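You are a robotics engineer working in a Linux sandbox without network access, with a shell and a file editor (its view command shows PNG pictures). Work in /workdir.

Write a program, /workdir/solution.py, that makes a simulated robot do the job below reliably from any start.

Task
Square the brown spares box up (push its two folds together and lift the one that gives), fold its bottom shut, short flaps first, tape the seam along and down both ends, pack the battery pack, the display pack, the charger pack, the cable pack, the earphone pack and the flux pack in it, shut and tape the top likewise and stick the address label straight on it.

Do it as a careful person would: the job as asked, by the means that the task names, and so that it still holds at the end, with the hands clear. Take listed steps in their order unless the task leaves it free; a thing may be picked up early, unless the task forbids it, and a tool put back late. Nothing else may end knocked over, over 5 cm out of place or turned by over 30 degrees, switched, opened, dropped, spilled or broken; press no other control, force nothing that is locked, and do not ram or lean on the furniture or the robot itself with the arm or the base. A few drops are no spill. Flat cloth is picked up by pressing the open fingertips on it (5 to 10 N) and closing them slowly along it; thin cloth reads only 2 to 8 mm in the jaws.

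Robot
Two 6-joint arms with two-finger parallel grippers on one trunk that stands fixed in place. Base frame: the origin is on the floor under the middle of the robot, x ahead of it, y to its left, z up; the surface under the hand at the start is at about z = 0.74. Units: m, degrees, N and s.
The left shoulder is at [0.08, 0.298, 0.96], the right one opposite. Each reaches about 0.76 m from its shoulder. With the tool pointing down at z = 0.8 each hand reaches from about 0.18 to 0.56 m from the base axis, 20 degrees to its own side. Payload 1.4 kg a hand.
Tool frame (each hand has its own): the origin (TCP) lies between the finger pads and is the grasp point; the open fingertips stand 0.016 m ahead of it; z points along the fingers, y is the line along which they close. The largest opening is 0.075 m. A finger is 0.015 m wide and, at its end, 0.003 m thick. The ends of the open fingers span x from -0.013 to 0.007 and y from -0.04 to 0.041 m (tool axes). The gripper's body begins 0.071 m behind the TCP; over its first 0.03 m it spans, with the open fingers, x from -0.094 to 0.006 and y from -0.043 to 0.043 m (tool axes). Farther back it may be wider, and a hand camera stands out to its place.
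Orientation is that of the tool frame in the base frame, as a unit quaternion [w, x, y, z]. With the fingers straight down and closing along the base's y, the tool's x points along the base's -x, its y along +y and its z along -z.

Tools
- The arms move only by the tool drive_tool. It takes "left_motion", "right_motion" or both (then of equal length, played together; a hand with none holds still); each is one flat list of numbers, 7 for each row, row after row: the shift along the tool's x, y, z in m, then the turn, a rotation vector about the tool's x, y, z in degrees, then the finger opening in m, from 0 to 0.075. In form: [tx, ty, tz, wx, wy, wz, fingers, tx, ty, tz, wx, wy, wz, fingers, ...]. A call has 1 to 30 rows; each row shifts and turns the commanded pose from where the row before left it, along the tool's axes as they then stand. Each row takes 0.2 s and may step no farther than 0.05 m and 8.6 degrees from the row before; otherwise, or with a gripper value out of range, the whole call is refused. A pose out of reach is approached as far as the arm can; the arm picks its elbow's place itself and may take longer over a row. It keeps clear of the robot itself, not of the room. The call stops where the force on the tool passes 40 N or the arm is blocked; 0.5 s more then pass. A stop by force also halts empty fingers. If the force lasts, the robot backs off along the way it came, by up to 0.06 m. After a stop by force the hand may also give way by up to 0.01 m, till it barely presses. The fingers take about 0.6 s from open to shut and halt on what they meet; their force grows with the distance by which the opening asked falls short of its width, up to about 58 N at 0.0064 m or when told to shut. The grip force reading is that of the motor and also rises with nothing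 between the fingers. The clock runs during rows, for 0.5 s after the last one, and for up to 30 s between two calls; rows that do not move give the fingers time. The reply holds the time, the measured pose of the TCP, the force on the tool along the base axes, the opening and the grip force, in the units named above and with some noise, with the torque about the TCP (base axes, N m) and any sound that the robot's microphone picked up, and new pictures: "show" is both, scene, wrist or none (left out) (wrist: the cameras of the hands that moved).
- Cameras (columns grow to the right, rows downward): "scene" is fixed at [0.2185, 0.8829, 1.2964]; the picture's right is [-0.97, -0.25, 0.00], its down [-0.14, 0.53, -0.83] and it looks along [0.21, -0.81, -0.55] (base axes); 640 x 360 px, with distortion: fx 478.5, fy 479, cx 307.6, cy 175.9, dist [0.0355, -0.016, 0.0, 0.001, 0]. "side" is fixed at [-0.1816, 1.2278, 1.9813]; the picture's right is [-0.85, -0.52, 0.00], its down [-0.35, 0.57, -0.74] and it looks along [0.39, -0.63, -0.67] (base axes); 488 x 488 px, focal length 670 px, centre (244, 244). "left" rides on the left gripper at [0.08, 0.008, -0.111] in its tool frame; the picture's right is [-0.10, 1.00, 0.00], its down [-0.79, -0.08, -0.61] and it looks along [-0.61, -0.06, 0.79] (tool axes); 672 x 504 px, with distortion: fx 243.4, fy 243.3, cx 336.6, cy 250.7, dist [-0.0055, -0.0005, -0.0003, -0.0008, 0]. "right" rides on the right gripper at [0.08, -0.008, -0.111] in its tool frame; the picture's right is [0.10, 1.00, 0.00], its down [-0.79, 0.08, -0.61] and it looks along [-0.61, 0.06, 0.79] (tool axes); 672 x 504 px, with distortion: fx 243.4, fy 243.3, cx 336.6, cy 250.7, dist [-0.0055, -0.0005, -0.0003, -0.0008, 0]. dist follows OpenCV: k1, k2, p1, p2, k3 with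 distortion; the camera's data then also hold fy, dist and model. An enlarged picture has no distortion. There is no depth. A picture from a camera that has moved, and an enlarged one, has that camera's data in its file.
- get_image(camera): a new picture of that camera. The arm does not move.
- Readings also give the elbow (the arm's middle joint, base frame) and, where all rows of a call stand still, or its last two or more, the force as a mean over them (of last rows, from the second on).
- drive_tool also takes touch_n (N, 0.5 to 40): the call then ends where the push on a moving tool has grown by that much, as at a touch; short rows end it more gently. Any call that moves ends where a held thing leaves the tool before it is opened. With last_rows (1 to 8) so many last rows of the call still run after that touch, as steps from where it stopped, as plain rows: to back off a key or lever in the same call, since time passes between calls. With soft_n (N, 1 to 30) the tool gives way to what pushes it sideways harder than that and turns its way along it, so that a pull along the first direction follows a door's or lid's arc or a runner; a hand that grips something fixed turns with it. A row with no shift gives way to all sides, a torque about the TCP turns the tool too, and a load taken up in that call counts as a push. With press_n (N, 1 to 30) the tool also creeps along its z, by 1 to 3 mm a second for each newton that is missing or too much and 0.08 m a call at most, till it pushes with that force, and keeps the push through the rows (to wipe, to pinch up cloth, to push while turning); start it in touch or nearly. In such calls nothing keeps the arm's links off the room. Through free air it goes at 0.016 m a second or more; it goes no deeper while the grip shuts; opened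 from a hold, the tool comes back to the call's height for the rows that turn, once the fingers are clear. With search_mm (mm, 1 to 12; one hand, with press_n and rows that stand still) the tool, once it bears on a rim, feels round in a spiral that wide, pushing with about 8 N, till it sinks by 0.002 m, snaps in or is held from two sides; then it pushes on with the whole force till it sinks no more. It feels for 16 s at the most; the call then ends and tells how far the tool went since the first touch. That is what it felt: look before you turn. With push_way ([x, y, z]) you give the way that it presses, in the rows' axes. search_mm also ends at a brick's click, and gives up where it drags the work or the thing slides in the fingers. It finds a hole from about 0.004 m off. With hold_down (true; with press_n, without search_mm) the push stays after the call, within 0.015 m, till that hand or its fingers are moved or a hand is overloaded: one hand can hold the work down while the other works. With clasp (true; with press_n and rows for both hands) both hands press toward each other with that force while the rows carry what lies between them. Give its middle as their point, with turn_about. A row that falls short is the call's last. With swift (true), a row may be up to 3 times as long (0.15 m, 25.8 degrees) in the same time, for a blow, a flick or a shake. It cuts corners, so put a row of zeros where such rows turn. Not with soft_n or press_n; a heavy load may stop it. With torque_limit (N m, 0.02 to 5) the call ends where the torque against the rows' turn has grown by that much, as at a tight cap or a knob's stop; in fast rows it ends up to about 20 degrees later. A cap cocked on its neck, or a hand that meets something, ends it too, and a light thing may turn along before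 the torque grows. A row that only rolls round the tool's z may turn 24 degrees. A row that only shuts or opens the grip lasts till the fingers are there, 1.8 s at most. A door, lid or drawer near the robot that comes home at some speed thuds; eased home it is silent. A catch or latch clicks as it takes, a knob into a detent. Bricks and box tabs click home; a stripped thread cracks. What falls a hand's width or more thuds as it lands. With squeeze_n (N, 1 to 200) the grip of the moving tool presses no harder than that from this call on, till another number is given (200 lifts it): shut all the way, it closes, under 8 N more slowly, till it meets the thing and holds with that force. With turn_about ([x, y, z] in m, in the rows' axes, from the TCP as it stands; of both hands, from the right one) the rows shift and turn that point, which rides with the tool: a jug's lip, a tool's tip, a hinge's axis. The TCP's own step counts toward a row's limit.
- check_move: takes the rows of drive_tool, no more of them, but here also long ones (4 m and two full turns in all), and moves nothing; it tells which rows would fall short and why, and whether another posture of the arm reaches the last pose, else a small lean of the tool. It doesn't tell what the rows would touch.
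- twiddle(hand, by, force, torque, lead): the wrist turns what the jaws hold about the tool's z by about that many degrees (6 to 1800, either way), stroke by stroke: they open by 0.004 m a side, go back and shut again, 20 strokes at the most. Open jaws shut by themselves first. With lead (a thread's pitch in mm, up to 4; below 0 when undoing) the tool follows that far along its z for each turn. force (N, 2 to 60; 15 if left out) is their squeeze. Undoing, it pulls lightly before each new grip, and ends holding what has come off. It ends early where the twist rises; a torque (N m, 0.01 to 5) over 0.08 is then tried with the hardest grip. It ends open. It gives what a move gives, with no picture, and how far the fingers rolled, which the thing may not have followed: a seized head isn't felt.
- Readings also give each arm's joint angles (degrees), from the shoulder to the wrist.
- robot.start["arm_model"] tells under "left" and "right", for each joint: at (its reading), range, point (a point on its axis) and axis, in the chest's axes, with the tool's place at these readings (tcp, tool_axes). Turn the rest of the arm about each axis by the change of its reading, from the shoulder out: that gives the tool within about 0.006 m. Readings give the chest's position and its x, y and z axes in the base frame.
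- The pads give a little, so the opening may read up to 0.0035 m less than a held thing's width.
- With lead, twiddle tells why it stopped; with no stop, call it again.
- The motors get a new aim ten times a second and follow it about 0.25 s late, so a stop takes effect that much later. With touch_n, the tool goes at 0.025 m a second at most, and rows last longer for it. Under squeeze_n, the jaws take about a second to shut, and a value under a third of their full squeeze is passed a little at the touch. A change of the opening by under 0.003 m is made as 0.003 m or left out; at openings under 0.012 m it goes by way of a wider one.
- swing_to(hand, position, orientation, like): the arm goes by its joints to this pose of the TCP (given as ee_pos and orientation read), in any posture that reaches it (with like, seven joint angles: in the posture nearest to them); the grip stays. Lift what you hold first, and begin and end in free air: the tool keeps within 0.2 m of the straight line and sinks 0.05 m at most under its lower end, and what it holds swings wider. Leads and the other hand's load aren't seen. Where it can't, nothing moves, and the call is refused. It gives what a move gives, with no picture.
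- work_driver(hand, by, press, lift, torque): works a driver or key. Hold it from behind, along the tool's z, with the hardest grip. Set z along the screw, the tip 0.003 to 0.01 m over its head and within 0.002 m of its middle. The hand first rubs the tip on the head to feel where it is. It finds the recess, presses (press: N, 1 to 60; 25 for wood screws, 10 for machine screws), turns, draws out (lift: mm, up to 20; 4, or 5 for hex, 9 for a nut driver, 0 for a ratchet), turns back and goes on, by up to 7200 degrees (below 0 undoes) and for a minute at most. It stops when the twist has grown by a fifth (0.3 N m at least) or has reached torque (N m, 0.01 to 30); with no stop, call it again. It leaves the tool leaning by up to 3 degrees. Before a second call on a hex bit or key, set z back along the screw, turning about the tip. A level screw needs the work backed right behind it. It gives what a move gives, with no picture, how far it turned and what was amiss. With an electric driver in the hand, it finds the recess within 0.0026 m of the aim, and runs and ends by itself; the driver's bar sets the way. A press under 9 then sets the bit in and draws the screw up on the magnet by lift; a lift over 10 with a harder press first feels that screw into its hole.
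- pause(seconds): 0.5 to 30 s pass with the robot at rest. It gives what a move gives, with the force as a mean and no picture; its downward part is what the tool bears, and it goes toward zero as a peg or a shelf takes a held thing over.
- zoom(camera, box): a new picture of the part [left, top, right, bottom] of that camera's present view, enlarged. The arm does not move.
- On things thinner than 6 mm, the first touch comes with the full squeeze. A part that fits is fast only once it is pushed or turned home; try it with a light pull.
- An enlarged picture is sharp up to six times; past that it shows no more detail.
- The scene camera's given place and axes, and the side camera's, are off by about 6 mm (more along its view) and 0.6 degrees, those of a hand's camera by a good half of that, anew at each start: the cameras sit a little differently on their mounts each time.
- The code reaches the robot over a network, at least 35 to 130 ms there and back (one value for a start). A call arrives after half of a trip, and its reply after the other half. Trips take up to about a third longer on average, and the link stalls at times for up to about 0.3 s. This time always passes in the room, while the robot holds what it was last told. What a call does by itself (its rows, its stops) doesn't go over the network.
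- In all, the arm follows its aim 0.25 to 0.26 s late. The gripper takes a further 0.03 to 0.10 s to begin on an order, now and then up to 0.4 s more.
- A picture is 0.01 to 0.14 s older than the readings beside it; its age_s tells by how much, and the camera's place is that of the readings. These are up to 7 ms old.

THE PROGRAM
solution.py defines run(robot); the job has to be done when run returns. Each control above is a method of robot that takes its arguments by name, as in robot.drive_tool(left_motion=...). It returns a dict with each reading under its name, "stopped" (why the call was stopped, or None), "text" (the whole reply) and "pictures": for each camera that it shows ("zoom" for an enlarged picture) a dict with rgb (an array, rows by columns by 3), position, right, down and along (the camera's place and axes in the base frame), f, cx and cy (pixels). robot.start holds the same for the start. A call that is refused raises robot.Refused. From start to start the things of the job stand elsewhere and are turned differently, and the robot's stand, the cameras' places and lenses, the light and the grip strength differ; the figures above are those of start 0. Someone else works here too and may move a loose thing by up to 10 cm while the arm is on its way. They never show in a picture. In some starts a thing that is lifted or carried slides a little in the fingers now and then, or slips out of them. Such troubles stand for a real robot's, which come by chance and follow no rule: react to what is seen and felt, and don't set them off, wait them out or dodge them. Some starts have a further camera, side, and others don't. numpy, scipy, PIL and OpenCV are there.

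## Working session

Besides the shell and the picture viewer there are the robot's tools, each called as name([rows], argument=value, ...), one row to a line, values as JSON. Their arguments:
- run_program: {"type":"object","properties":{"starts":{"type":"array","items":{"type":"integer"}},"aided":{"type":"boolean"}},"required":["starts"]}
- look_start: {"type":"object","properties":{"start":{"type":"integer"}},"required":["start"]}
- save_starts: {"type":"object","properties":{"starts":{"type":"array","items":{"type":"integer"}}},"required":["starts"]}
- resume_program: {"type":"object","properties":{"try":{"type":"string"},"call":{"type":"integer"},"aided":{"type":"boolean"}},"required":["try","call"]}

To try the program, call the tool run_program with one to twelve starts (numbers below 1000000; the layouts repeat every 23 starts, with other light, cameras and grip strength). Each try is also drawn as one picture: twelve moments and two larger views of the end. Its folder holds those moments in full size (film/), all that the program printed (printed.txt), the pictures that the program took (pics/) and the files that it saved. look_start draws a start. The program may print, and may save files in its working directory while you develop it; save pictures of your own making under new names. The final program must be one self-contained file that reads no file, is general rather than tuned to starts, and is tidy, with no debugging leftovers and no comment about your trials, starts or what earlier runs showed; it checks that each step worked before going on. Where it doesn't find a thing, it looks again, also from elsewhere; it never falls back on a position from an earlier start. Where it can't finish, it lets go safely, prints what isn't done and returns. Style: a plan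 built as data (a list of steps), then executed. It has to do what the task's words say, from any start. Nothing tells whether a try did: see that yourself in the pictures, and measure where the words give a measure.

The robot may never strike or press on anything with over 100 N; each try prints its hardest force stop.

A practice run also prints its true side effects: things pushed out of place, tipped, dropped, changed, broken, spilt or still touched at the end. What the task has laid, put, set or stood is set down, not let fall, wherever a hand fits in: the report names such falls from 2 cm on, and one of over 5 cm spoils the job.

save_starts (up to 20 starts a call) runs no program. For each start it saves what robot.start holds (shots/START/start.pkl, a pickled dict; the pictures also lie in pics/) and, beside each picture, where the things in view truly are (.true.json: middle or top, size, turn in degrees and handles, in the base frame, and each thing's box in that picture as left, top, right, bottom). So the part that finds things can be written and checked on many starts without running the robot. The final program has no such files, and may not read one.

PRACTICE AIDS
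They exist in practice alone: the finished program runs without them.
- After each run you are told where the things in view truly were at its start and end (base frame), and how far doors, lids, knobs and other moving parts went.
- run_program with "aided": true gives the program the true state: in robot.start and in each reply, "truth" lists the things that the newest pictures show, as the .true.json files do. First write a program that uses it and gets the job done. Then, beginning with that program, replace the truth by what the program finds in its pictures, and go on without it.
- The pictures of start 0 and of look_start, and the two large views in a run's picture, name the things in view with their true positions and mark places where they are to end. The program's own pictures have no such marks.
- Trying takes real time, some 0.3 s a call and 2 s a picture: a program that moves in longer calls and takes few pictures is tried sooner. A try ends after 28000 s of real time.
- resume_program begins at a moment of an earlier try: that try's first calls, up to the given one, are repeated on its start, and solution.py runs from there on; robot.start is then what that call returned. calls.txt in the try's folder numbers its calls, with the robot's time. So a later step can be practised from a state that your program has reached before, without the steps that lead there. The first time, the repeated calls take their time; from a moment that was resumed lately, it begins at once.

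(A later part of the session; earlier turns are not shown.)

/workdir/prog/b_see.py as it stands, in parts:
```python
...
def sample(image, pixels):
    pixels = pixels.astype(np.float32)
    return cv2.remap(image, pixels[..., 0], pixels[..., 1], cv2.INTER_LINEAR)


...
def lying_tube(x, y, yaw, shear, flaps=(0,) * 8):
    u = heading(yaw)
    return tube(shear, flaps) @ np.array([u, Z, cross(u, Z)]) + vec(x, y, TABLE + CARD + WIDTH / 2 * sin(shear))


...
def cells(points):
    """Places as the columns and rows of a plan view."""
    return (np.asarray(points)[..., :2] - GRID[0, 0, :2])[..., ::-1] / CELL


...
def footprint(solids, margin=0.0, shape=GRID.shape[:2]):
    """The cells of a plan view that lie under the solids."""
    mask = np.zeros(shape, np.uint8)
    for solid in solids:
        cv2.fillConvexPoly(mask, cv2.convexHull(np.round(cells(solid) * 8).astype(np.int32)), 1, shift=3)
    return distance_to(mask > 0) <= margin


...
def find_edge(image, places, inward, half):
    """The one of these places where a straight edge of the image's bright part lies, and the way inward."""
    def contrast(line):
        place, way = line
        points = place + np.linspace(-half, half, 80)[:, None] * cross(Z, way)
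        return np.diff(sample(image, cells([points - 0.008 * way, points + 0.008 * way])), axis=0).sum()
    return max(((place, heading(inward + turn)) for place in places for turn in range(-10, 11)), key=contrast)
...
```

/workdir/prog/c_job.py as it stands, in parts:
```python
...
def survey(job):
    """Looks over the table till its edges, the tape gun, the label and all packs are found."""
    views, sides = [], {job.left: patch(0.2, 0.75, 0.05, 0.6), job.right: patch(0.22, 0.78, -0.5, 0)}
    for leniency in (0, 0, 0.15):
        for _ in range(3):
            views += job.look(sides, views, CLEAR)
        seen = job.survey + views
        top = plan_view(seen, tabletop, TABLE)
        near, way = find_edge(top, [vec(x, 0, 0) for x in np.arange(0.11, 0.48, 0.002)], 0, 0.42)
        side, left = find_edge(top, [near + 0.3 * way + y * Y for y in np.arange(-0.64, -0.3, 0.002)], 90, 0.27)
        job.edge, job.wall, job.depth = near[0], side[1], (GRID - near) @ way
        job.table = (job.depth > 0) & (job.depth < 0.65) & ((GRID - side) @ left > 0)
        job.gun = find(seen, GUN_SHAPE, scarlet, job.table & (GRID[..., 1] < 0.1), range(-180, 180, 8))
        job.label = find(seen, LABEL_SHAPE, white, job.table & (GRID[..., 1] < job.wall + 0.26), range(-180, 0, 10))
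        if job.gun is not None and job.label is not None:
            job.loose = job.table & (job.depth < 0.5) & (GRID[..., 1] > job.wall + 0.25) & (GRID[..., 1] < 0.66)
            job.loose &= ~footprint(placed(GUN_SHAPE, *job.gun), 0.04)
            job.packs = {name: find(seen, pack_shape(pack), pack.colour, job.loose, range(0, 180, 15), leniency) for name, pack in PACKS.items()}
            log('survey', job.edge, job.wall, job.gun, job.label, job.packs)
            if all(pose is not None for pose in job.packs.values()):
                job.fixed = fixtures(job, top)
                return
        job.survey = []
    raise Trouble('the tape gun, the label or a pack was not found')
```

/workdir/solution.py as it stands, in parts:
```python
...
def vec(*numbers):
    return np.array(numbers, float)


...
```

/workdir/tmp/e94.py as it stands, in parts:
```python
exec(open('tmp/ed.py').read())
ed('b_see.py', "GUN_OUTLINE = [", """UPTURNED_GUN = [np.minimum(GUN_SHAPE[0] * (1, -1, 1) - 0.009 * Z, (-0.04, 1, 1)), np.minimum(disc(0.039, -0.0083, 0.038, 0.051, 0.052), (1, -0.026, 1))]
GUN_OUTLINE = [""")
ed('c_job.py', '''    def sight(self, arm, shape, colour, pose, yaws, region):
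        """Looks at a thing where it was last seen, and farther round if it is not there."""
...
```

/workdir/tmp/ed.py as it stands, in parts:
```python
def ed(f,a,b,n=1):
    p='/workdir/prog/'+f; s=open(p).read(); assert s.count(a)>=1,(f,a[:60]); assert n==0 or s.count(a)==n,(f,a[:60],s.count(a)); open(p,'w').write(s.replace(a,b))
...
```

```bash
cd /workdir && cat prog/a_arm.py
```

```text
"""Sets up the brown spares box, packs it, tapes it shut and labels it.

The job is the list PLAN at the end of this file. All places are measured with the two hand
cameras, by fitting the outlines of known shapes. Units are metres, degrees and newtons.
"""
from collections import namedtuple
from functools import partial
from itertools import product

import cv2
import numpy as np
from scipy.spatial.transform import Rotation

# ---------------------------------------------------------------- geometry

X, Y, Z = np.eye(3)
FLAT = X + Y
TABLE = 0.74


class Trouble(Exception):
    """A step did not work."""


def vec(*numbers):
    return np.array(numbers, float)


def norm(v):
    return float(np.linalg.norm(v))


def unit(v):
    return np.asarray(v, float) / norm(v)


def cross(a, b):
    return vec(a[1] * b[2] - a[2] * b[1], a[2] * b[0] - a[0] * b[2], a[0] * b[1] - a[1] * b[0])


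def sin(angle):
    return np.sin(np.radians(angle))


def cos(angle):
    return np.cos(np.radians(angle))


def atan(y, x):
    return np.degrees(np.arctan2(y, x))


def wrap(angle, period=360):
    return (angle + period / 2) % period - period / 2


def heading(yaw):
    return vec(cos(yaw), sin(yaw), 0)


def yaw_of(v):
    return atan(v[1], v[0])


def level(point, z):
    return vec(point[0], point[1], z)


def rotation(turn):
    turn = np.radians(turn)
    return cv2.Rodrigues(turn)[0] if turn.ndim == 1 else Rotation.from_rotvec(turn).as_matrix()


def turn_of(matrix):
    return np.degrees(Rotation.from_matrix(matrix).as_rotvec())


def frame(z, x):
    """The orientation with this z axis whose x axis is nearest to x."""
    z = unit(z)
    x = unit(x - z * (x @ z))
    return np.column_stack([x, cross(z, x), z])


# ---------------------------------------------------------------- the arms

LOW = vec(-148, -88, 2, -88, 2, -118)
HIGH = vec(173, 118, 175, 88, 178, 118)
REST = vec(0, 0, 90, 0, 90, 0)
LINKS = np.array([(0.02, 0, 0), (0, 0, 0.264), (0.245, 0, 0.06), (0.074, 0, 0), (0, 0, 0), (0.1663, 0, -0.044)])
FRICTION = vec(0.24, 0.95, 0.76, 1.06, 1.0, 0.71)
STIFFNESS = np.radians(vec(80, 80, 80, 10, 10, 10))
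# How far off the joints' zeros, the camera's turn and shift, and the shoulder's turn and shift may be.
DOUBT = vec(0.6, 0.6, 0.7, 2.5, 2.5, 3, 0.4, 0.4, 0.3, 0.004, 0.0025, 0.005, 0.5, 0.7, 0.1, 0.008, 0.005, 0.004)
TIP = vec(0, 0, 0.016)
OPEN = 0.075
HULL = np.array([TIP, (0.105, 0, -0.11), (-0.094, 0.045, -0.06), (-0.094, -0.045, -0.06), (0, 0.06, -0.06), (0, -0.06, -0.06)])
CLEAR, LOW_CLEAR = 0.955, 0.855
DECK = vec(-1, -0.435, 0), vec(0.165, 0.435, 0.865)
HOUSING = np.array([*product((0.08, 0.105), (-0.018, 0.018), (-0.138, -0.108)), *product((-0.094, 0.007), (-0.043, 0.043), (-0.087, -0.06))])

Goal = namedtuple('Goal', 'place axes opening force point', defaults=(None, None, TIP))
Goal.__doc__ = 'Where a point of the tool is to be, with the tool axes, the opening and the force that it exerts.'


class Arm:
    """One arm: its kinematics, its calibration and what it was last told."""

    def __init__(self, name, side):
        self.name, self.side = name, side
        self.shoulder = vec(0.06, 0.3 * side, 0.96)
        self.errors, self.doubt, self.stand = np.zeros(len(DOUBT)), np.diag(DOUBT), np.eye(3)
        self.reading = self.sent = self.wanted = None
        self.opening = self.width = OPEN
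        self.load, self.bulk, self.cast = None, HULL, np.zeros(3)

    def ideal(self):
        return Arm(self.name, self.side)

    def correct(self, change, doubt):
        self.errors, self.doubt = self.errors + change, doubt
        self.stand, self.shoulder = rotation(self.errors[12:15]), self.shoulder + change[15:]

    def chain(self, angles):
        """The joints' places and axes, the TCP and the tool axes."""
        s = -self.side
        place, axes, points, lines = self.shoulder, self.stand, [], []
        for axis, angle, link in zip((s * Z, Y, Y, Y, -s * Z, s * X), (angles - REST).T, LINKS):
            points.append(place)
            lines.append(axes @ axis)
            axes = axes @ rotation(np.multiply.outer(angle, axis))
            place = place + axes @ link
        return points, lines, place, axes @ np.column_stack([-Z, Y, X])

    def forward(self, angles, point=TIP):
        place, axes = self.chain(angles)[2:]
        return place + axes @ point, axes

    def inverse(self, place, axes, point=TIP):
        """Joint angles, and the least margin to a limit (below zero: out of reach)."""
        s = -self.side
        axes = self.stand.T @ axes
        wrist = (place - self.shoulder) @ self.stand - axes @ (point + vec(0.044, 0, 0.1663))
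        out = unit(wrist * FLAT)
        across, z = cross(Z, out), axes[:, 2]
        pitch, yaw = atan(-z[2], z @ out), np.degrees(np.arcsin(np.clip(z @ across, -1, 1)))
        r, h = wrist @ out - 0.02 - 0.074 * cos(pitch), wrist[2] + 0.074 * sin(pitch)
        upper, fore = 0.264, np.hypot(0.245, 0.06)
        spare = upper + fore - 0.005 - np.hypot(r, h)
        span = np.clip(np.hypot(r, h), 0.03, upper + fore - 0.004)
        lift = 90 - atan(h, r) - np.degrees(np.arccos((upper ** 2 + span ** 2 - fore ** 2) / (2 * upper * span)))
        elbow = 180 + atan(0.06, 0.245) - np.degrees(np.arccos((upper ** 2 + fore ** 2 - span ** 2) / (2 * upper * fore)))
        up = cross(out * cos(pitch) - Z * sin(pitch), across)
        roll = atan(-axes[:, 0] @ cross(z, up), -axes[:, 0] @ up)
        angles = vec(s * yaw_of(out), lift, elbow, wrap(pitch - lift - elbow + 90), 90 - s * yaw, s * roll)
        read = angles - self.errors[:6]
        return angles, min((read - LOW).min(), (HIGH - read).min(), spare * 1000)

    def solve(self, goal):
        return self.inverse(goal.place, goal.axes, goal.point)[0]

    def margin(self, goal, wall=-1.0):
        """The degrees to a joint's limit or the millimetres to spare from the robot's trunk and the wall, whichever are fewest."""
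        angles, margin = self.inverse(goal.place, goal.axes, goal.point)
        joints, _, place, axes = self.ideal().chain(angles - self.errors[:6])
        links = np.linspace(joints[2:5], [*joints[3:5], place + axes @ vec(-0.044, 0, -0.1)], 5).reshape(-1, 3)
        housing = place + HOUSING @ axes.T
        gaps = [np.linalg.norm(housing - joints[1], axis=1) - 0.07]
        for points, radius in ((links, 0.05), (housing, 0.018)):
            deck, pole = np.maximum(DECK[0] - points, points - DECK[1]).max(1), np.hypot(*points.T[:2]) - 0.09
            gaps += [deck - radius, pole - radius, points[:, 1] - wall - radius]
        return min(margin, 1000 * np.concatenate(gaps).min())

    def lean(self, place, z, x, margin=8, most=1.0):
        """Tool axes near z and x, leant as little as lets the arm reach the place: outward, or back if it is near."""
        out, choices = (place - self.shoulder) * FLAT, []
        for k, way in product(np.arange(0, most, 0.04), (unit(out), -X)[:1 + (norm(out) < 0.45)]):
            axes = frame(unit(z) + k * way, x)
            choices.append((self.margin(Goal(place, axes)) - k, axes))
            if choices[-1][0] + k >= margin:
                return axes
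        return max(choices, key=lambda choice: choice[0])[1]

    def jacobian(self, angles, point):
        points, lines, place, axes = self.chain(angles)
        return np.cross(lines, place + axes @ point - points)

    def force_for(self, shift, point=TIP):
        """The force that would move this point of the tool by that much against the soft joints."""
        lever = self.jacobian(self.wanted, point)
        return np.linalg.solve(np.radians(lever.T / STIFFNESS @ lever), shift)

    @property
    def angles(self):
        return self.reading + self.errors[:6]

    @property
    def axes(self):
        return self.forward(self.angles)[1]

    def at(self, point=TIP):
        return self.forward(self.angles, point)[0]

    def goal(self, point=TIP):
        return Goal(*self.forward(self.wanted, point), self.opening, None, point)

    def hull(self, angles):
        place, axes = self.chain(angles)[2:]
        return place[..., None, :] + self.bulk @ np.swapaxes(axes, -1, -2)

    def arc(self, start, end, rows, floor):
        """Joint angles from start to end, with the shoulder raised where the hand would sink below the floor."""
        path, (first, last) = np.linspace(start, end, rows + 1), self.hull(np.array([start, end]))[..., 2].min(1)
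        for k, row in enumerate(path):
            while self.hull(row)[:, 2].min() < min(floor, first + 0.02 * k, last + 0.02 * (rows - k)) - 0.002 and row[1] > -60:
                row[1] -= 0.5
        return [*path[1:], end]


class Body:
    """Both arms, driven in joint angles with allowance for friction, load and the wanted force."""

    def __init__(self, robot):
        self.robot = robot
        self.left, self.right = self.arms = Arm('left', 1), Arm('right', -1)
        self.reply = None
        self.take(robot.start)
        self.settle()

    def take(self, reply):
        self.reply = reply
        for arm in self.arms:
            w, *xyz = reply[arm.name + '_orientation']
            posed = arm.ideal().inverse(vec(*reply[arm.name + '_ee_pos']), Rotation.from_quat(xyz + [w]).as_matrix(), 0 * TIP)[0]
            joints = np.delete(vec(*reply[arm.name + '_joint angles']), 2)
            arm.reading = joints + np.clip(posed - joints, -0.3, 0.3) / 2
            arm.width = reply[arm.name + '_grip_width']

    def settle(self):
        """After a stop the robot's command is the measured pose."""
        for arm in self.arms:
            arm.sent, arm.wanted = arm.reading, arm.angles

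    def call(self, control, **arguments):
        reply = getattr(self.robot, control)(**arguments)
        if 'left_ee_pos' in reply:
            self.take(reply)
        return reply

    def heard(self, sound):
        return any(line.startswith('heard') and sound in line for line in self.reply['text'].split('\n'))

    def pause(self, seconds):
        self.call('pause', seconds=seconds)

    def anchor(self, arm):
        """Sends the command once as a pose, so that the rows that follow count from a known one."""
        place, axes = arm.ideal().chain(arm.sent)[2:]
        *xyz, w = Rotation.from_matrix(axes).as_quat().tolist()
        try:
            self.call('swing_to', hand=arm.name, position=place.tolist(), orientation=[w] + xyz,
                      like=np.insert(arm.sent, 2, 0).tolist())
        except self.robot.Refused:
            pass

    def send(self, plans, **options):
        """Plays lists of (motor angles, opening), one for each arm. False if the robot stopped."""
        rows, stops = {arm: [] for arm in plans}, {arm: [arm.sent] for arm in plans}
        for stage in zip(*plans.values()):
            parts = 1
            for arm, (angles, _) in zip(plans, stage):
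                (p, a), (q, b) = arm.chain(stops[arm][-1])[2:], arm.chain(angles)[2:]
                parts = max(parts, int(norm(q - p) / 0.043) + 1, int(norm(turn_of(a.T @ b)) / 7.6) + 1)
            for arm, (angles, opening) in zip(plans, stage):
                for step in np.linspace(stops[arm][-1], angles, parts + 1)[1:]:
                    (p, a), (q, b) = arm.chain(stops[arm][-1])[2:], arm.chain(step)[2:]
                    rows[arm].append([*(a.T @ (q - p)), *turn_of(a.T @ b), opening])
                    stops[arm].append(step)
        count = len(next(iter(rows.values())))
        for first in range(0, count, 30):
            last = min(first + 30, count)
            for arm in plans:
                options[arm.name + '_motion'] = np.ravel(rows[arm][first:last]).tolist()
                arm.sent, arm.opening = stops[arm][last], rows[arm][last - 1][6]
            if self.call('drive_tool', **options)['stopped']:
                self.settle()
                return False
        return True

    def drive(self, paths):
        """Plays lists of (true joint angles, goal or None), one for each arm."""
        plans = {}
        for arm, path in paths.items():
            at, lead, opening, plans[arm] = arm.angles, np.zeros(6), arm.opening, []
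            for angles, goal in path:
                moving = np.abs(angles - at) > 0.08
                lead, at = np.where(moving, FRICTION * np.sign(angles - at), lead), np.where(moving, angles, at)
                motors = angles + lead - arm.errors[:6]
                if arm.load:
                    motors += arm.jacobian(angles, arm.load[1]) @ (arm.load[0] * Z) / STIFFNESS
                if goal and goal.force is not None:
                    motors += arm.jacobian(angles, goal.point) @ goal.force / STIFFNESS
                if goal and goal.opening is not None:
                    opening = float(np.clip(goal.opening, 0, OPEN))
                plans[arm].append((np.clip(motors, LOW + 0.3, HIGH - 0.3), opening))
            arm.wanted = path[-1][0]
        return self.send(plans)

    def play(self, paths):
        """Plays lists of goals, one row for each goal."""
        return self.drive({arm: [(arm.solve(goal), goal) for goal in path] for arm, path in paths.items()})

    def move(self, goals, step=0.03, rows=1):
        """Goes straight to the goals."""
        starts = {arm: arm.goal(goal.point) for arm, goal in goals.items()}
        turns = {arm: turn_of(starts[arm].axes.T @ goal.axes) for arm, goal in goals.items()}
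        for arm, goal in goals.items():
            rows = max(rows, int(norm(goal.place - starts[arm].place) / step) + 1, int(norm(turns[arm]) / 7) + 1)
        return self.play({arm: [goal._replace(place=starts[arm].place * (1 - k) + goal.place * k,
                                              axes=starts[arm].axes @ rotation(turns[arm] * k))
                                for k in np.linspace(0, 1, rows + 1)[1:]] for arm, goal in goals.items()})

    def reach(self, arm, goal, step=0.012):
        """Goes straight to the goal and makes up for what friction leaves. Tells how far off the hand stays."""
        aim = goal.place
        for _ in range(3):
            going = self.move({arm: goal._replace(place=aim)}, step, 2)
            miss = arm.at(goal.point) - goal.place
            if not going or not 0.0025 < norm(miss) < 0.014:
                break
            aim = aim - 0.5 * miss
        return norm(miss)

    def swing(self, targets, floor=CLEAR):
        """Goes by the joints to these angles, keeping the hands above the floor between the ends."""
        rows = max(int(np.abs(angles - arm.wanted).max() / 6) + 2 for arm, angles in targets.items())
        return self.drive({arm: [(row, None) for row in arm.arc(arm.wanted, angles, rows, floor)] for arm, angles in targets.items()})

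    def rise(self, *arms, height=CLEAR + 0.01):
        """Lifts the hands straight up, out of everything on the table."""
        paths = {}
        for arm in arms:
            place, axes = arm.forward(arm.wanted)
            if arm.hull(arm.wanted)[:, 2].min() < height - 0.012:
                places = np.linspace(place, level(place, max(height, place[2] + 0.01)), 8)[1:]
                paths[arm] = [Goal(p, arm.lean(p, axes[:, 2], axes[:, 0], 2)) for p in places]
        done = not paths or self.play(paths)
        for arm in arms:
            if done and np.abs(arm.sent - arm.reading).max() > 2.2:
                self.anchor(arm)
        return done

    def hover(self, goals, height=CLEAR + 0.01):
        """Brings the hands over their goals, clear of everything on the table."""
        self.rise(*goals, height=height)
        targets = {}
        for arm, goal in goals.items():
            over = level(goal.place + goal.axes @ (TIP - goal.point), max(height, goal.place[2]))
            targets[arm] = arm.inverse(over, arm.lean(over, goal.axes[:, 2], goal.axes[:, 0]))[0]
            if goal.opening is not None:
                arm.opening = goal.opening
        done = self.swing(targets, height - 0.01)
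        for arm in goals if done else ():
            self.anchor(arm)
        return done

    def grip(self, arm, opening, **options):
        return self.send({arm: [(arm.sent, float(np.clip(opening, 0, OPEN)))] * 2}, **options)
```

```bash
cd /workdir && cat tmp/ed.py && cat tmp/edges2.py | head -50 && cat tmp/off.py && cat tmp/reg.py && cat tmp/q.py
```

```text
def ed(f,a,b,n=1):
    p='/workdir/prog/'+f; s=open(p).read(); assert s.count(a)>=1,(f,a[:60]); assert n==0 or s.count(a)==n,(f,a[:60],s.count(a)); open(p,'w').write(s.replace(a,b))
def func(f,name,text):
    import re
    p='/workdir/prog/'+f; s=open(p).read(); m=re.search(r'^def '+name+r'\(.*?(?=^\n\n\S|\Z)',s,re.S|re.M); assert m,name
    open(p,'w').write(s[:m.start()]+text.strip('\n')+'\n'+s[m.end():])
exec(open('/workdir/tmp/off.py').read())
D={**pickle.load(open('tmp/tops0.pkl','rb')),**pickle.load(open('tmp/tops1.pkl','rb'))}
def scan(image,places,inward,half,gap=0.008):
    def contrast(place,way):
        points = place + np.linspace(-half, half, 80)[:, None] * cross(Z, way)
        return np.nansum(np.diff(sample(image, cells([points - gap * way, points + gap * way])), axis=0))
    C=np.array([[contrast(p,heading(inward+t)) for t in range(-10,11)] for p in places]); i,j=np.unravel_index(C.argmax(),C.shape)
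    far=np.linalg.norm(np.array(places)-places[i],axis=1)>0.03
    return places[i],heading(inward+j-10),C.max(),C[far].max(),j-10
rows=[]
for (r,s),(top,box) in sorted(D.items(),key=lambda k:k[0][1]%23):
    top=top.astype(np.float32); m=np.where(footprint(lying_tube(*box),0.012),np.float32('nan'),top)
    o=scan(top,[vec(x,0,0) for x in np.arange(0.11,0.48,0.002)],0,0.42)
    n=scan(m,[vec(x,0,0) for x in np.arange(0.11,0.48,0.002)],0,0.5)
    w=scan(m,[n[0]+0.3*n[1]+y*Y for y in np.arange(-0.64,-0.3,0.002)],90,0.27)
    rows.append(f'{s%23:2d}/{s:3d} old {o[2]:2.0f}:{o[3]:2.0f} new {n[0][0]:.3f} {n[4]:2d} {n[2]:2.0f}:{n[3]:2.0f} side {w[0][1]:.3f} {w[4]:2d} {w[2]:2.0f}:{w[3]:2.0f}')
h=(len(rows)+1)//2
for a,b in zip(rows[:h],rows[h:]+['']): print(a,' | ',b)
"""offline access to the program and to a run's pictures"""
import glob,pickle,os,sys,json,time
exec(''.join(open(f).read() for f in sorted(glob.glob('/workdir/prog/?_*.py'))))
np.set_printoptions(suppress=True,precision=4,linewidth=200)
def log(*a): print(*[np.round(x,4) if isinstance(x,(float,np.ndarray)) else x for x in a])
def rdir(n,s=None): return sorted(glob.glob(f'/workdir/runs/{n:03d}_start{"*" if s is None else s}'))[0]
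def raw(n,s=None):
    out=[]
    with open(rdir(n,s)+'/shots.pkl','rb') as f:
        while True:
            try: P=pickle.load(f)
            except EOFError: return out
            out.append(P)
def rgb(P): return cv2.imdecode(P['jpg'],1)
def views(n,s=None,sel=lambda P:True,errors_from=-1):
    R=raw(n,s); arms={'left':Arm('left',1),'right':Arm('right',-1)}; out=[]
    for P in R:
        if P['cam'] in arms and not P['zoom'] and sel(P):
            a=arms[P['cam']]; a.__dict__.update(P["arms"][a.name]); a.errors=np.r_[a.errors,np.zeros(18-len(a.errors))]; v=View(a,dict(P,rgb=rgb(P))); v.n=P['n']; v.truth={t['name'].replace('brown spares ',''):t for t in P['truth'] or []}; out.append(v)
    for a in arms.values(): a.__dict__.update(R[errors_from]["arms"][a.name]); a.errors=np.r_[a.errors,np.zeros(18-len(a.errors))]
    for v in out: v.locate()
    return out
def truth(V):
    T={}
    for v in V: T.update(v.truth)
    return T
def tile(ims,cols,w=None,labels=None,out='/workdir/tmp/m.png'):
    ims=[np.clip(i,0,255).astype(np.uint8) for i in ims]; ims=[np.dstack([i]*3) if i.ndim==2 else i for i in ims]
    w=w or ims[0].shape[1]; ims=[cv2.resize(i,(w,round(w*i.shape[0]/i.shape[1])),interpolation=cv2.INTER_AREA if w<i.shape[1] else cv2.INTER_CUBIC) for i in ims]; h=max(i.shape[0] for i in ims)
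    ims=[np.ascontiguousarray(np.pad(i,((0,h-i.shape[0]),(0,0),(0,0)))) for i in ims]
    for i,l in zip(ims,labels or []): cv2.putText(i,str(l),(3,13),0,0.45,(255,255,0))
    while len(ims)%cols: ims.append(ims[0]*0)
    cv2.imwrite(out,np.vstack([np.hstack(ims[i:i+cols]) for i in range(0,len(ims),cols)])[...,::-1])
def draw(v,solids,im=None,col=(0,255,0)):
    im=np.ascontiguousarray(np.clip(v.rgb,0,255).astype(np.uint8)) if im is None else im
    for s in solids:
        p=v.project(np.asarray(s)); cv2.polylines(im,[np.round(cv2.convexHull(np.clip(p,-3000,3000).astype(np.float32))*8).astype(np.int32)],True,col,1,cv2.LINE_AA,3)
    return im
def up(im): return im[::-1,::-1]
if os.path.exists('/workdir/tmp/m.png'): os.remove('/workdir/tmp/m.png')
import warnings; warnings.simplefilter('ignore')
def mosaic(V,z,res=0.003,x=(0.1,0.9),y=(-0.62,0.68)):
    G=np.stack(np.meshgrid(np.arange(*x,res),np.arange(*y,res),z,indexing='ij'),-1)[:,:,0]; S=[]
    for v in V:
        im,ok=v.spread_out(v.rgb,G); ok&=np.linalg.norm(G-v.place,axis=2)<3*(v.place[2]-z); ok&=(G-v.place)@v.axes[:,2]>0.05
        S.append(np.where(ok[...,None],im,np.nan))
    im=np.clip(up(np.nan_to_num(np.nanmedian(S,0))),0,255).astype(np.uint8).copy()
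    for a in np.arange(np.ceil(x[0]*10)/10,x[1],0.1): cv2.putText(im,f'-{a:.1f}',(0,int((x[1]-a)/res)+3),0,0.33,(255,0,0))
    for a in np.arange(np.ceil(y[0]*10)/10,y[1],0.1): cv2.putText(im,f'|{a:.1f}',(int((y[1]-a)/res)-1,im.shape[0]-4),0,0.33,(255,0,0))
    return im
SURVEYS=[(60,s) for s in (0,1,2,4,5,6,8,9,10,11)]
def crop(v,p,half,im=None,size=110):
    c=v.project(np.array(p,float)); r=half*243/max((p-v.place)@v.axes[:,2],0.02)
    M=np.array([[size/2/r,0,size/2-c[0]*size/2/r],[0,size/2/r,size/2-c[1]*size/2/r]])
    return cv2.warpAffine(np.clip(v.rgb if im is None else im,0,255).astype(np.uint8),M,(size,size),flags=cv2.INTER_CUBIC)
def sees(v,p): return sample(v.clear,v.project(np.array(p,float))[None,None])[0,0]>0 and (p-v.place)@v.axes[:,2]>0.05

exec(open('/workdir/tmp/lay.py').read().split("\n",1)[1].split("if __name__")[0].replace('def truth','def truth0').replace('V(','vec(').replace('az(','heading('))
def old_survey(r,s):
    V=views(r,s)[:30]; T={**truth0(s),**truth(V)}; t=T['box']; u=heading(t['yaw']); w=cross(Z,u); c=vec(*t['centre'])+0.075*u
    for v in V: v.arm.cast=np.zeros(3)
    P=np.array([[c+a*u+b*w+0.008*Z for a in np.linspace(-.15,.15,4) for b in np.linspace(-.09,.09,4)]]); balance(V,lambda v:v.tints_at(P),CARD_TINT); return V,T
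import base64,zlib
def saved(n,s=None,step=None):
    L=[l.split() for l in open(rdir(n,s)+'/state.txt')]; l=[l for l in L if step is None or l[0]==str(step)][-1]
    return pickle.loads(zlib.decompress(base64.b64decode(l[2])))
def arms_of(S):
    A=Arm('left',1),Arm('right',-1)
    for a,d in zip(A,S['arms']): a.__dict__.update(d)
    return A
exec(open('/workdir/tmp/off.py').read())
import re
REC=[]
def log(*a):
    if a[0]=='find': REC.append(a)
def first(r,s,n):
    arms={'left':Arm('left',1),'right':Arm('right',-1)}; out=[]
    with open(rdir(r,s)+'/shots.pkl','rb') as f:
        while len(out)<n:
            P=pickle.load(f)
            if P['cam'] in arms and not P['zoom']:
                a=arms[P['cam']]; a.__dict__.update(P['arms'][a.name]); v=View(a,dict(P,rgb=rgb(P))); v.n=P['n']; out.append(v)
    for a in arms.values(): a.__dict__.update(P['arms'][a.name])
    for v in out: v.locate()
    return out,arms
if __name__=='__main__':
  for a in sys.argv[1:]:
    r,s=map(int,a.split(':')); V,arms=first(r,s,30); j=object.__new__(Job); j.left,j.right=j.arms=arms['left'],arms['right']; j.survey=V[:24]; rest=V[24:]; j.box=saved(r,s,1)['job']['box']
    j.look=lambda *a: [rest.pop(0),rest.pop(0)]
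    REC.clear()
    try: survey(j); ok='ok'
    except Exception as e: ok=repr(e)[:30]
    print(a,ok,' '.join(f'{x[1][:3]} {x[3]:.2f}/{x[5]:.2f}' for x in REC),'fixed',int((j.fixed&j.loose).sum()) if ok=='ok' else '',flush=True)
#!/usr/bin/env python3
"""q.py RUN START cols width n1,n2,... [crop l,t,r,b]"""
import sys,glob
from PIL import Image, ImageDraw
run,start,cols,W=sys.argv[1],sys.argv[2],int(sys.argv[3]),int(sys.argv[4])
fs=[]
for n in sys.argv[5].split(','):
    if '-' in n:
        a,b=n.split('-')
        for k in range(int(a),int(b)+1): fs+=sorted(glob.glob(f'runs/{int(run):03d}_start{start}/pics/{k:03d}_*.png'))
    else: fs+=sorted(glob.glob(f'runs/{int(run):03d}_start{start}/pics/{int(n):03d}_*.png'))
ims=[Image.open(f).convert('RGB') for f in fs]
if len(sys.argv)>6: ims=[a.crop(tuple(map(int,sys.argv[6].split(',')))) for a in ims]
H=int(ims[0].size[1]*W/ims[0].size[0])
im=Image.new('RGB',(cols*W,((len(ims)+cols-1)//cols)*H))
for i,(f,a) in enumerate(zip(fs,ims)):
    im.paste(a.resize((W,H),Image.LANCZOS),((i%cols)*W,(i//cols)*H))
    ImageDraw.Draw(im).text(((i%cols)*W+3,(i//cols)*H+3),f.split('/')[-1][:-4],fill='red')
im.save('tmp/m.png'); print(len(ims))
```

```bash
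cd /workdir && ls runs | tail -30 && ls runs/108_start148 && ls runs/108_start148/pics | tail -40 && cat runs/108_start148/printed.txt | head -20 && sed -n 80,112p runs/108_start148/calls.txt | cut -c1-160
```

```text
106_start133
106_start134
106_start135
106_start136
107_start121
107_start127
107_start129
107_start137
107_start138
107_start139
107_start140
107_start141
107_start142
107_start143
107_start144
107_start145
108_start146
108_start147
108_start148
108_start149
108_start150
108_start151
108_start152
108_start153
108_start154
108_start155
108_start156
108_start157
109_start148
109_start153
calls.txt
film
film.png
pics
printed.txt
solution.py
062_left.json
062_left.png
063_right.json
063_right.png
066_left.json
066_left.png
068_left.json
068_left.png
075_left.json
075_left.png
091_left.json
091_left.png
093_left.json
093_left.png
096_left.json
096_left.png
098_left.json
098_left.png
105_left.json
105_left.png
114_left.json
114_left.png
117_left.json
117_left.png
119_left.json
119_left.png
121_left.json
121_left.png
123_left.json
123_left.png
126_left.json
126_left.png
128_left.json
128_left.png
131_left.json
131_left.png
133_left.json
133_left.png
135_left.json
135_left.png
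Could not move the packs out of the way: it is not where it was.
Not done: move the packs out of the way; square the box up; stand it bottom up; fold the short bottom flaps; lay the tape gun ready; turn the box for taping; fold the long bottom flaps; tape the bottom; turn the box over; stand it for packing; pack the battery pack; pack the display pack; pack the charger pack; pack the cable pack; pack the earphone pack; pack the flux pack; turn the box for its short flaps; fold the short top flaps; turn the box for taping; fold the long top flaps; tape the top; turn the box for the label; put the tape gun back; stick the label on; smooth the label down.
80 151.1 s get_image
81 155.2 s drive_tool
82 155.9 s swing_to
83 157.1 s drive_tool
84 158.1 s drive_tool
85 159.1 s drive_tool
86 159.2 s get_image
87 160.4 s drive_tool
88 162.8 s drive_tool
89 163.9 s drive_tool
90 165.9 s drive_tool
91 169.1 s drive_tool
92 170.3 s drive_tool
93 172.5 s drive_tool
94 172.6 s get_image
95 175.6 s drive_tool
96 175.6 s get_image
97 178.5 s drive_tool
98 178.6 s get_image
99 181.0 s drive_tool
100 181.0 s get_image
101 184.8 s drive_tool
102 184.8 s get_image
103 187.4 s drive_tool
104 187.5 s get_image
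105 194.1 s drive_tool
106 194.1 s get_image
107 197.4 s drive_tool
108 197.4 s get_image
109 202.0 s drive_tool
110 202.0 s get_image
111 204.3 s drive_tool
112 204.3 s get_image
```

```bash
cd /workdir && cat > tmp/e98.py <<'EOF'
exec(open('tmp/ed.py').read())
ed('c_job.py',"""        near, way = find_edge(top, [vec(x, 0, 0) for x in np.arange(0.11, 0.48, 0.002)], 0, 0.42)
        side, left = find_edge(top, [""","""        uncovered = np.where(footprint(lying_tube(*job.box), 0.012), np.float32('nan'), top)
        near, way = find_edge(uncovered, [vec(x, 0, 0) for x in np.arange(0.11, 0.48, 0.002)], 0, 0.5)
        side, left = find_edge(uncovered, [""")
ed('b_see.py',"return np.diff(sample(image, cells([points - 0.008 * way, points + 0.008 * way])), axis=0).sum()","return np.nansum(np.diff(sample(image, cells([points - 0.008 * way, points + 0.008 * way])), axis=0))")
EOF
python3 tmp/e98.py && ./final.py && cp solution.py tmp/final_v5.py && python3 tmp/reg.py 109:153 109:148 107:137 107:138 107:140 107:145 && python3 tmp/q.py 108 148 4 330 91,93,96,98,105,114,117,119
```

```text
undefined set()
unused set()
attrs never read set()
2214 lines; over 140: 20 over 120: 95
109:153 ok sca 0.72/0.92 whi 0.84/0.97 blu 0.81/0.83 bla 0.72/0.85 whi 0.79/0.89 ora 0.62/0.93 gre 0.82/0.90 pur 0.86/0.94 fixed 4265
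109:148 ok sca 0.70/0.92 whi 0.81/0.99 blu 0.80/0.96 bla 0.80/0.78 whi 0.76/0.91 ora 0.47/0.74 gre 0.85/0.91 pur 0.84/0.98 fixed 4800
107:137 ok sca 0.74/0.90 whi 0.82/0.97 blu 0.84/0.91 bla 0.77/0.91 whi 0.80/0.96 ora 0.62/0.88 gre 0.82/0.91 pur 0.86/0.93 fixed 5638
107:138 ok sca 0.69/0.90 whi 0.83/0.97 blu 0.82/0.95 bla 0.78/0.90 whi 0.83/0.93 ora 0.65/0.88 gre 0.82/0.94 pur 0.79/0.94 fixed 4378
107:140 ok sca 0.73/0.92 whi 0.80/1.00 blu 0.82/0.91 bla 0.77/0.88 whi 0.75/0.97 ora 0.67/0.93 gre 0.80/0.87 pur 0.82/0.96 fixed 5011
107:145 ok sca 0.67/0.90 whi 0.82/0.97 blu 0.81/0.90 bla 0.78/0.97 whi 0.75/0.92 ora 0.67/0.92 gre 0.79/0.89 pur 0.80/0.93 fixed 4216
8
```

View /workdir/tmp/m.png

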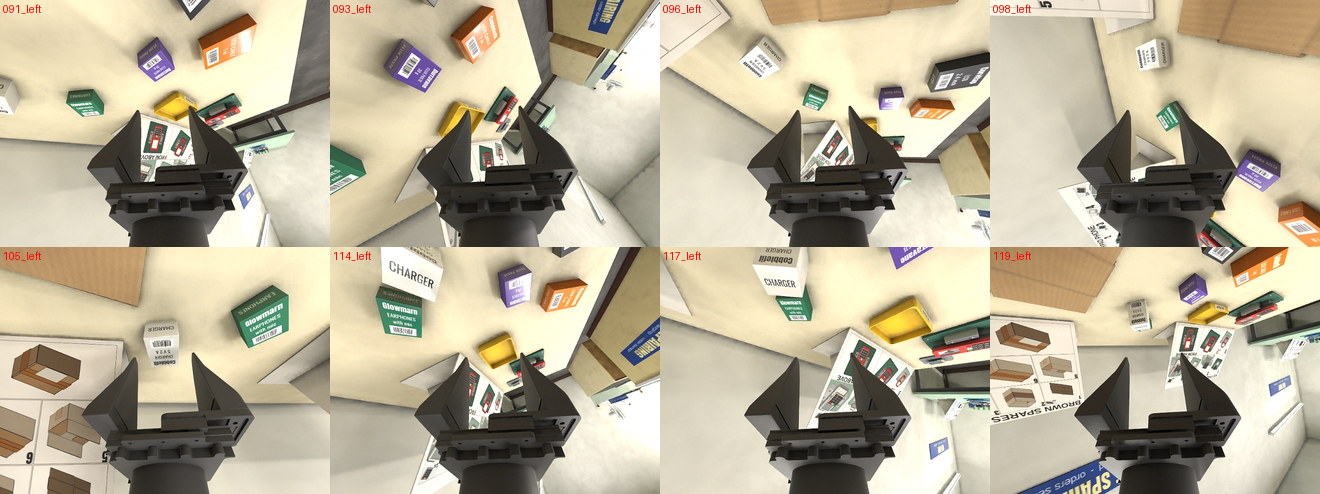

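```bash
cd /workdir && grep -n "sight(\|find(\|drag(\|still_there(\|slide(" prog/*.py | cut -c1-190 && sed -n 1,60p prog/g_gun.py
```

```text
prog/c_job.py:40:    def sight(self, arm, shapes, colour, pose, yaws, region):
prog/c_job.py:49:                found = find(views, shape, colour, region * likely, yaws, leniency)
prog/c_job.py:61:def find(views, shape, colour, region, yaws, leniency=0.0):
prog/c_job.py:126:        job.gun = find(seen, GUN_SHAPE, scarlet, job.table & (GRID[..., 1] < 0.1), range(-180, 180, 8))
prog/c_job.py:127:        job.label = find(seen, LABEL_SHAPE, white, job.table & (GRID[..., 1] < job.wall + 0.26), range(-180, 0, 10))
prog/c_job.py:131:            job.packs = {name: find(seen, pack_shape(pack), pack.colour, job.loose, range(0, 180, 15), leniency) for name, pack in PACKS.items()}
prog/d_packs.py:18:    job.packs[name] = job.sight(job.left if pose[1] > -0.03 else job.right, [pack_shape(pack)], pack.colour, pose,
prog/d_packs.py:23:def still_there(job, arm, name):
prog/d_packs.py:79:    if over and still_there(job, arm, name) and body.reach(arm, goal) < 0.006:
prog/d_packs.py:133:def slide(body, paths, press):
prog/d_packs.py:144:def drag(job, name, way):
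prog/d_packs.py:159:    if job.hover({arm: path[0]}) and job.body.move({arm: raised(path[0], 0.018)}) and still_there(job, arm, name):
prog/d_packs.py:161:        slide(job.body, {arm: [raised(goal, -depth) for goal in path]}, 7)
prog/d_packs.py:182:            drag(job, name, drag_way(job, name, zone))
prog/e_square.py:67:            slide(job.body, paths, 5 + attempt / 2)
prog/g_gun.py:62:        job.gun, kind = job.sight(job.right, [GUN_SHAPE, UPTURNED_GUN], scarlet, job.gun, range(-180, 180, 8), GRID[..., 0] > 0)
prog/i_pack.py:62:            drag(job, name, drag_way(job, name, zone))
prog/j_label.py:55:    job.label = job.sight(arm, [LABEL_SHAPE], white, job.label, range(-180, 0, 10), job.table & (GRID[..., 1] < job.wall + 0.26))[0]


# ---------------------------------------------------------------- handling the tape gun

HANDLE, ROLLER, BUTT, GUN_WEIGHT = vec(-0.05, -0.019, 0.02), vec(0.1415, -0.0505, 0.029), vec(-0.149, -0.019, 0.029), 4.2
Grip = namedtuple('Grip', 'way tilt slide depth', defaults=(0, 0, 0))
Grip.__doc__ = 'How the handle lies in the hand; way is 1 with the camera over the roll, -1 with it over the butt.'
TURNING, TAPING = Grip(-1, 0, -0.01, 0.005), Grip(1, 8)
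CARRYING = [TURNING, TAPING, *(Grip(way, -way * tilt, -0.01, 0.005) for tilt in (12, 24) for way in (-1, 1)), Grip(1, 22), Grip(-1, -12, -0.025, 0.005)]


def in_hand(grip):
    """The gun's axes and origin in the tool's frame."""
    axes = frame(sin(grip.tilt) * X - cos(grip.tilt) * Z, grip.way * X).T
    return axes, -axes @ (HANDLE + vec(grip.slide, 0, grip.depth))


def gun_goal(grip, place, axes, point):
    """The goal that brings a point of the gun to a place, with the gun turned to these axes."""
    own, origin = in_hand(grip)
    return Goal(place, axes @ own.T, None, None, origin + own @ point)


def gun_lying(grip, pose):
    axes = rotation(pose[2] * Z)
    return gun_goal(grip, level(pose, TABLE) + axes @ HANDLE, axes, HANDLE)


def holds_gun(job):
    return 0.016 < job.right.width < 0.028


def bear(job, grip):
    """Allows for the gun's weight and size in the right hand, or for none."""
    job.grip, job.right.load, job.right.bulk = grip, None, HULL
    if grip:
        axes, origin = in_hand(grip)
        job.right.load, job.right.bulk = (GUN_WEIGHT, origin + axes @ vec(0.035, 0, 0.029)), np.vstack([HULL, origin + np.concatenate(GUN_OUTLINE) @ axes.T])


def check_grip(job):
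    """Measures from the hub of the roll how the gun lies in the hand now. False if it has slid too far for taping."""
    view, (place, axes) = job.picture(job.right), job.right.chain(job.right.angles)[2:]

    def hub(tilt, slide, depth, aside):
        own, origin = in_hand(Grip(1, tilt, slide, depth))
        return [place + (origin + (GUN_SHAPE[1] + aside * Y) @ own.T) @ axes.T]

    for slip in (0, 1, 2, -1):
        guess = vec(*job.grip[1:], 0) + slip * vec(13, 0, 0.007, 0)
        fit = align([view], hub, guess, (10, 0.01, 0.002, 0.002), scarlet, (60, 40, 22, 14, 8, 5, 3, 3))
        log('grip', fit.values, fit.share, fit.count, job.right.width)
        if holds_gun(job) and fit.share > 0.5:
            bear(job, Grip(1, *fit.values[:3]))
            return abs(job.grip.tilt - TAPING.tilt) < 9 and abs(job.grip.slide) < 0.012
    return False


def locate_gun(job):
    """Finds the gun, and turns it back if it has fallen on its wrong side."""
```

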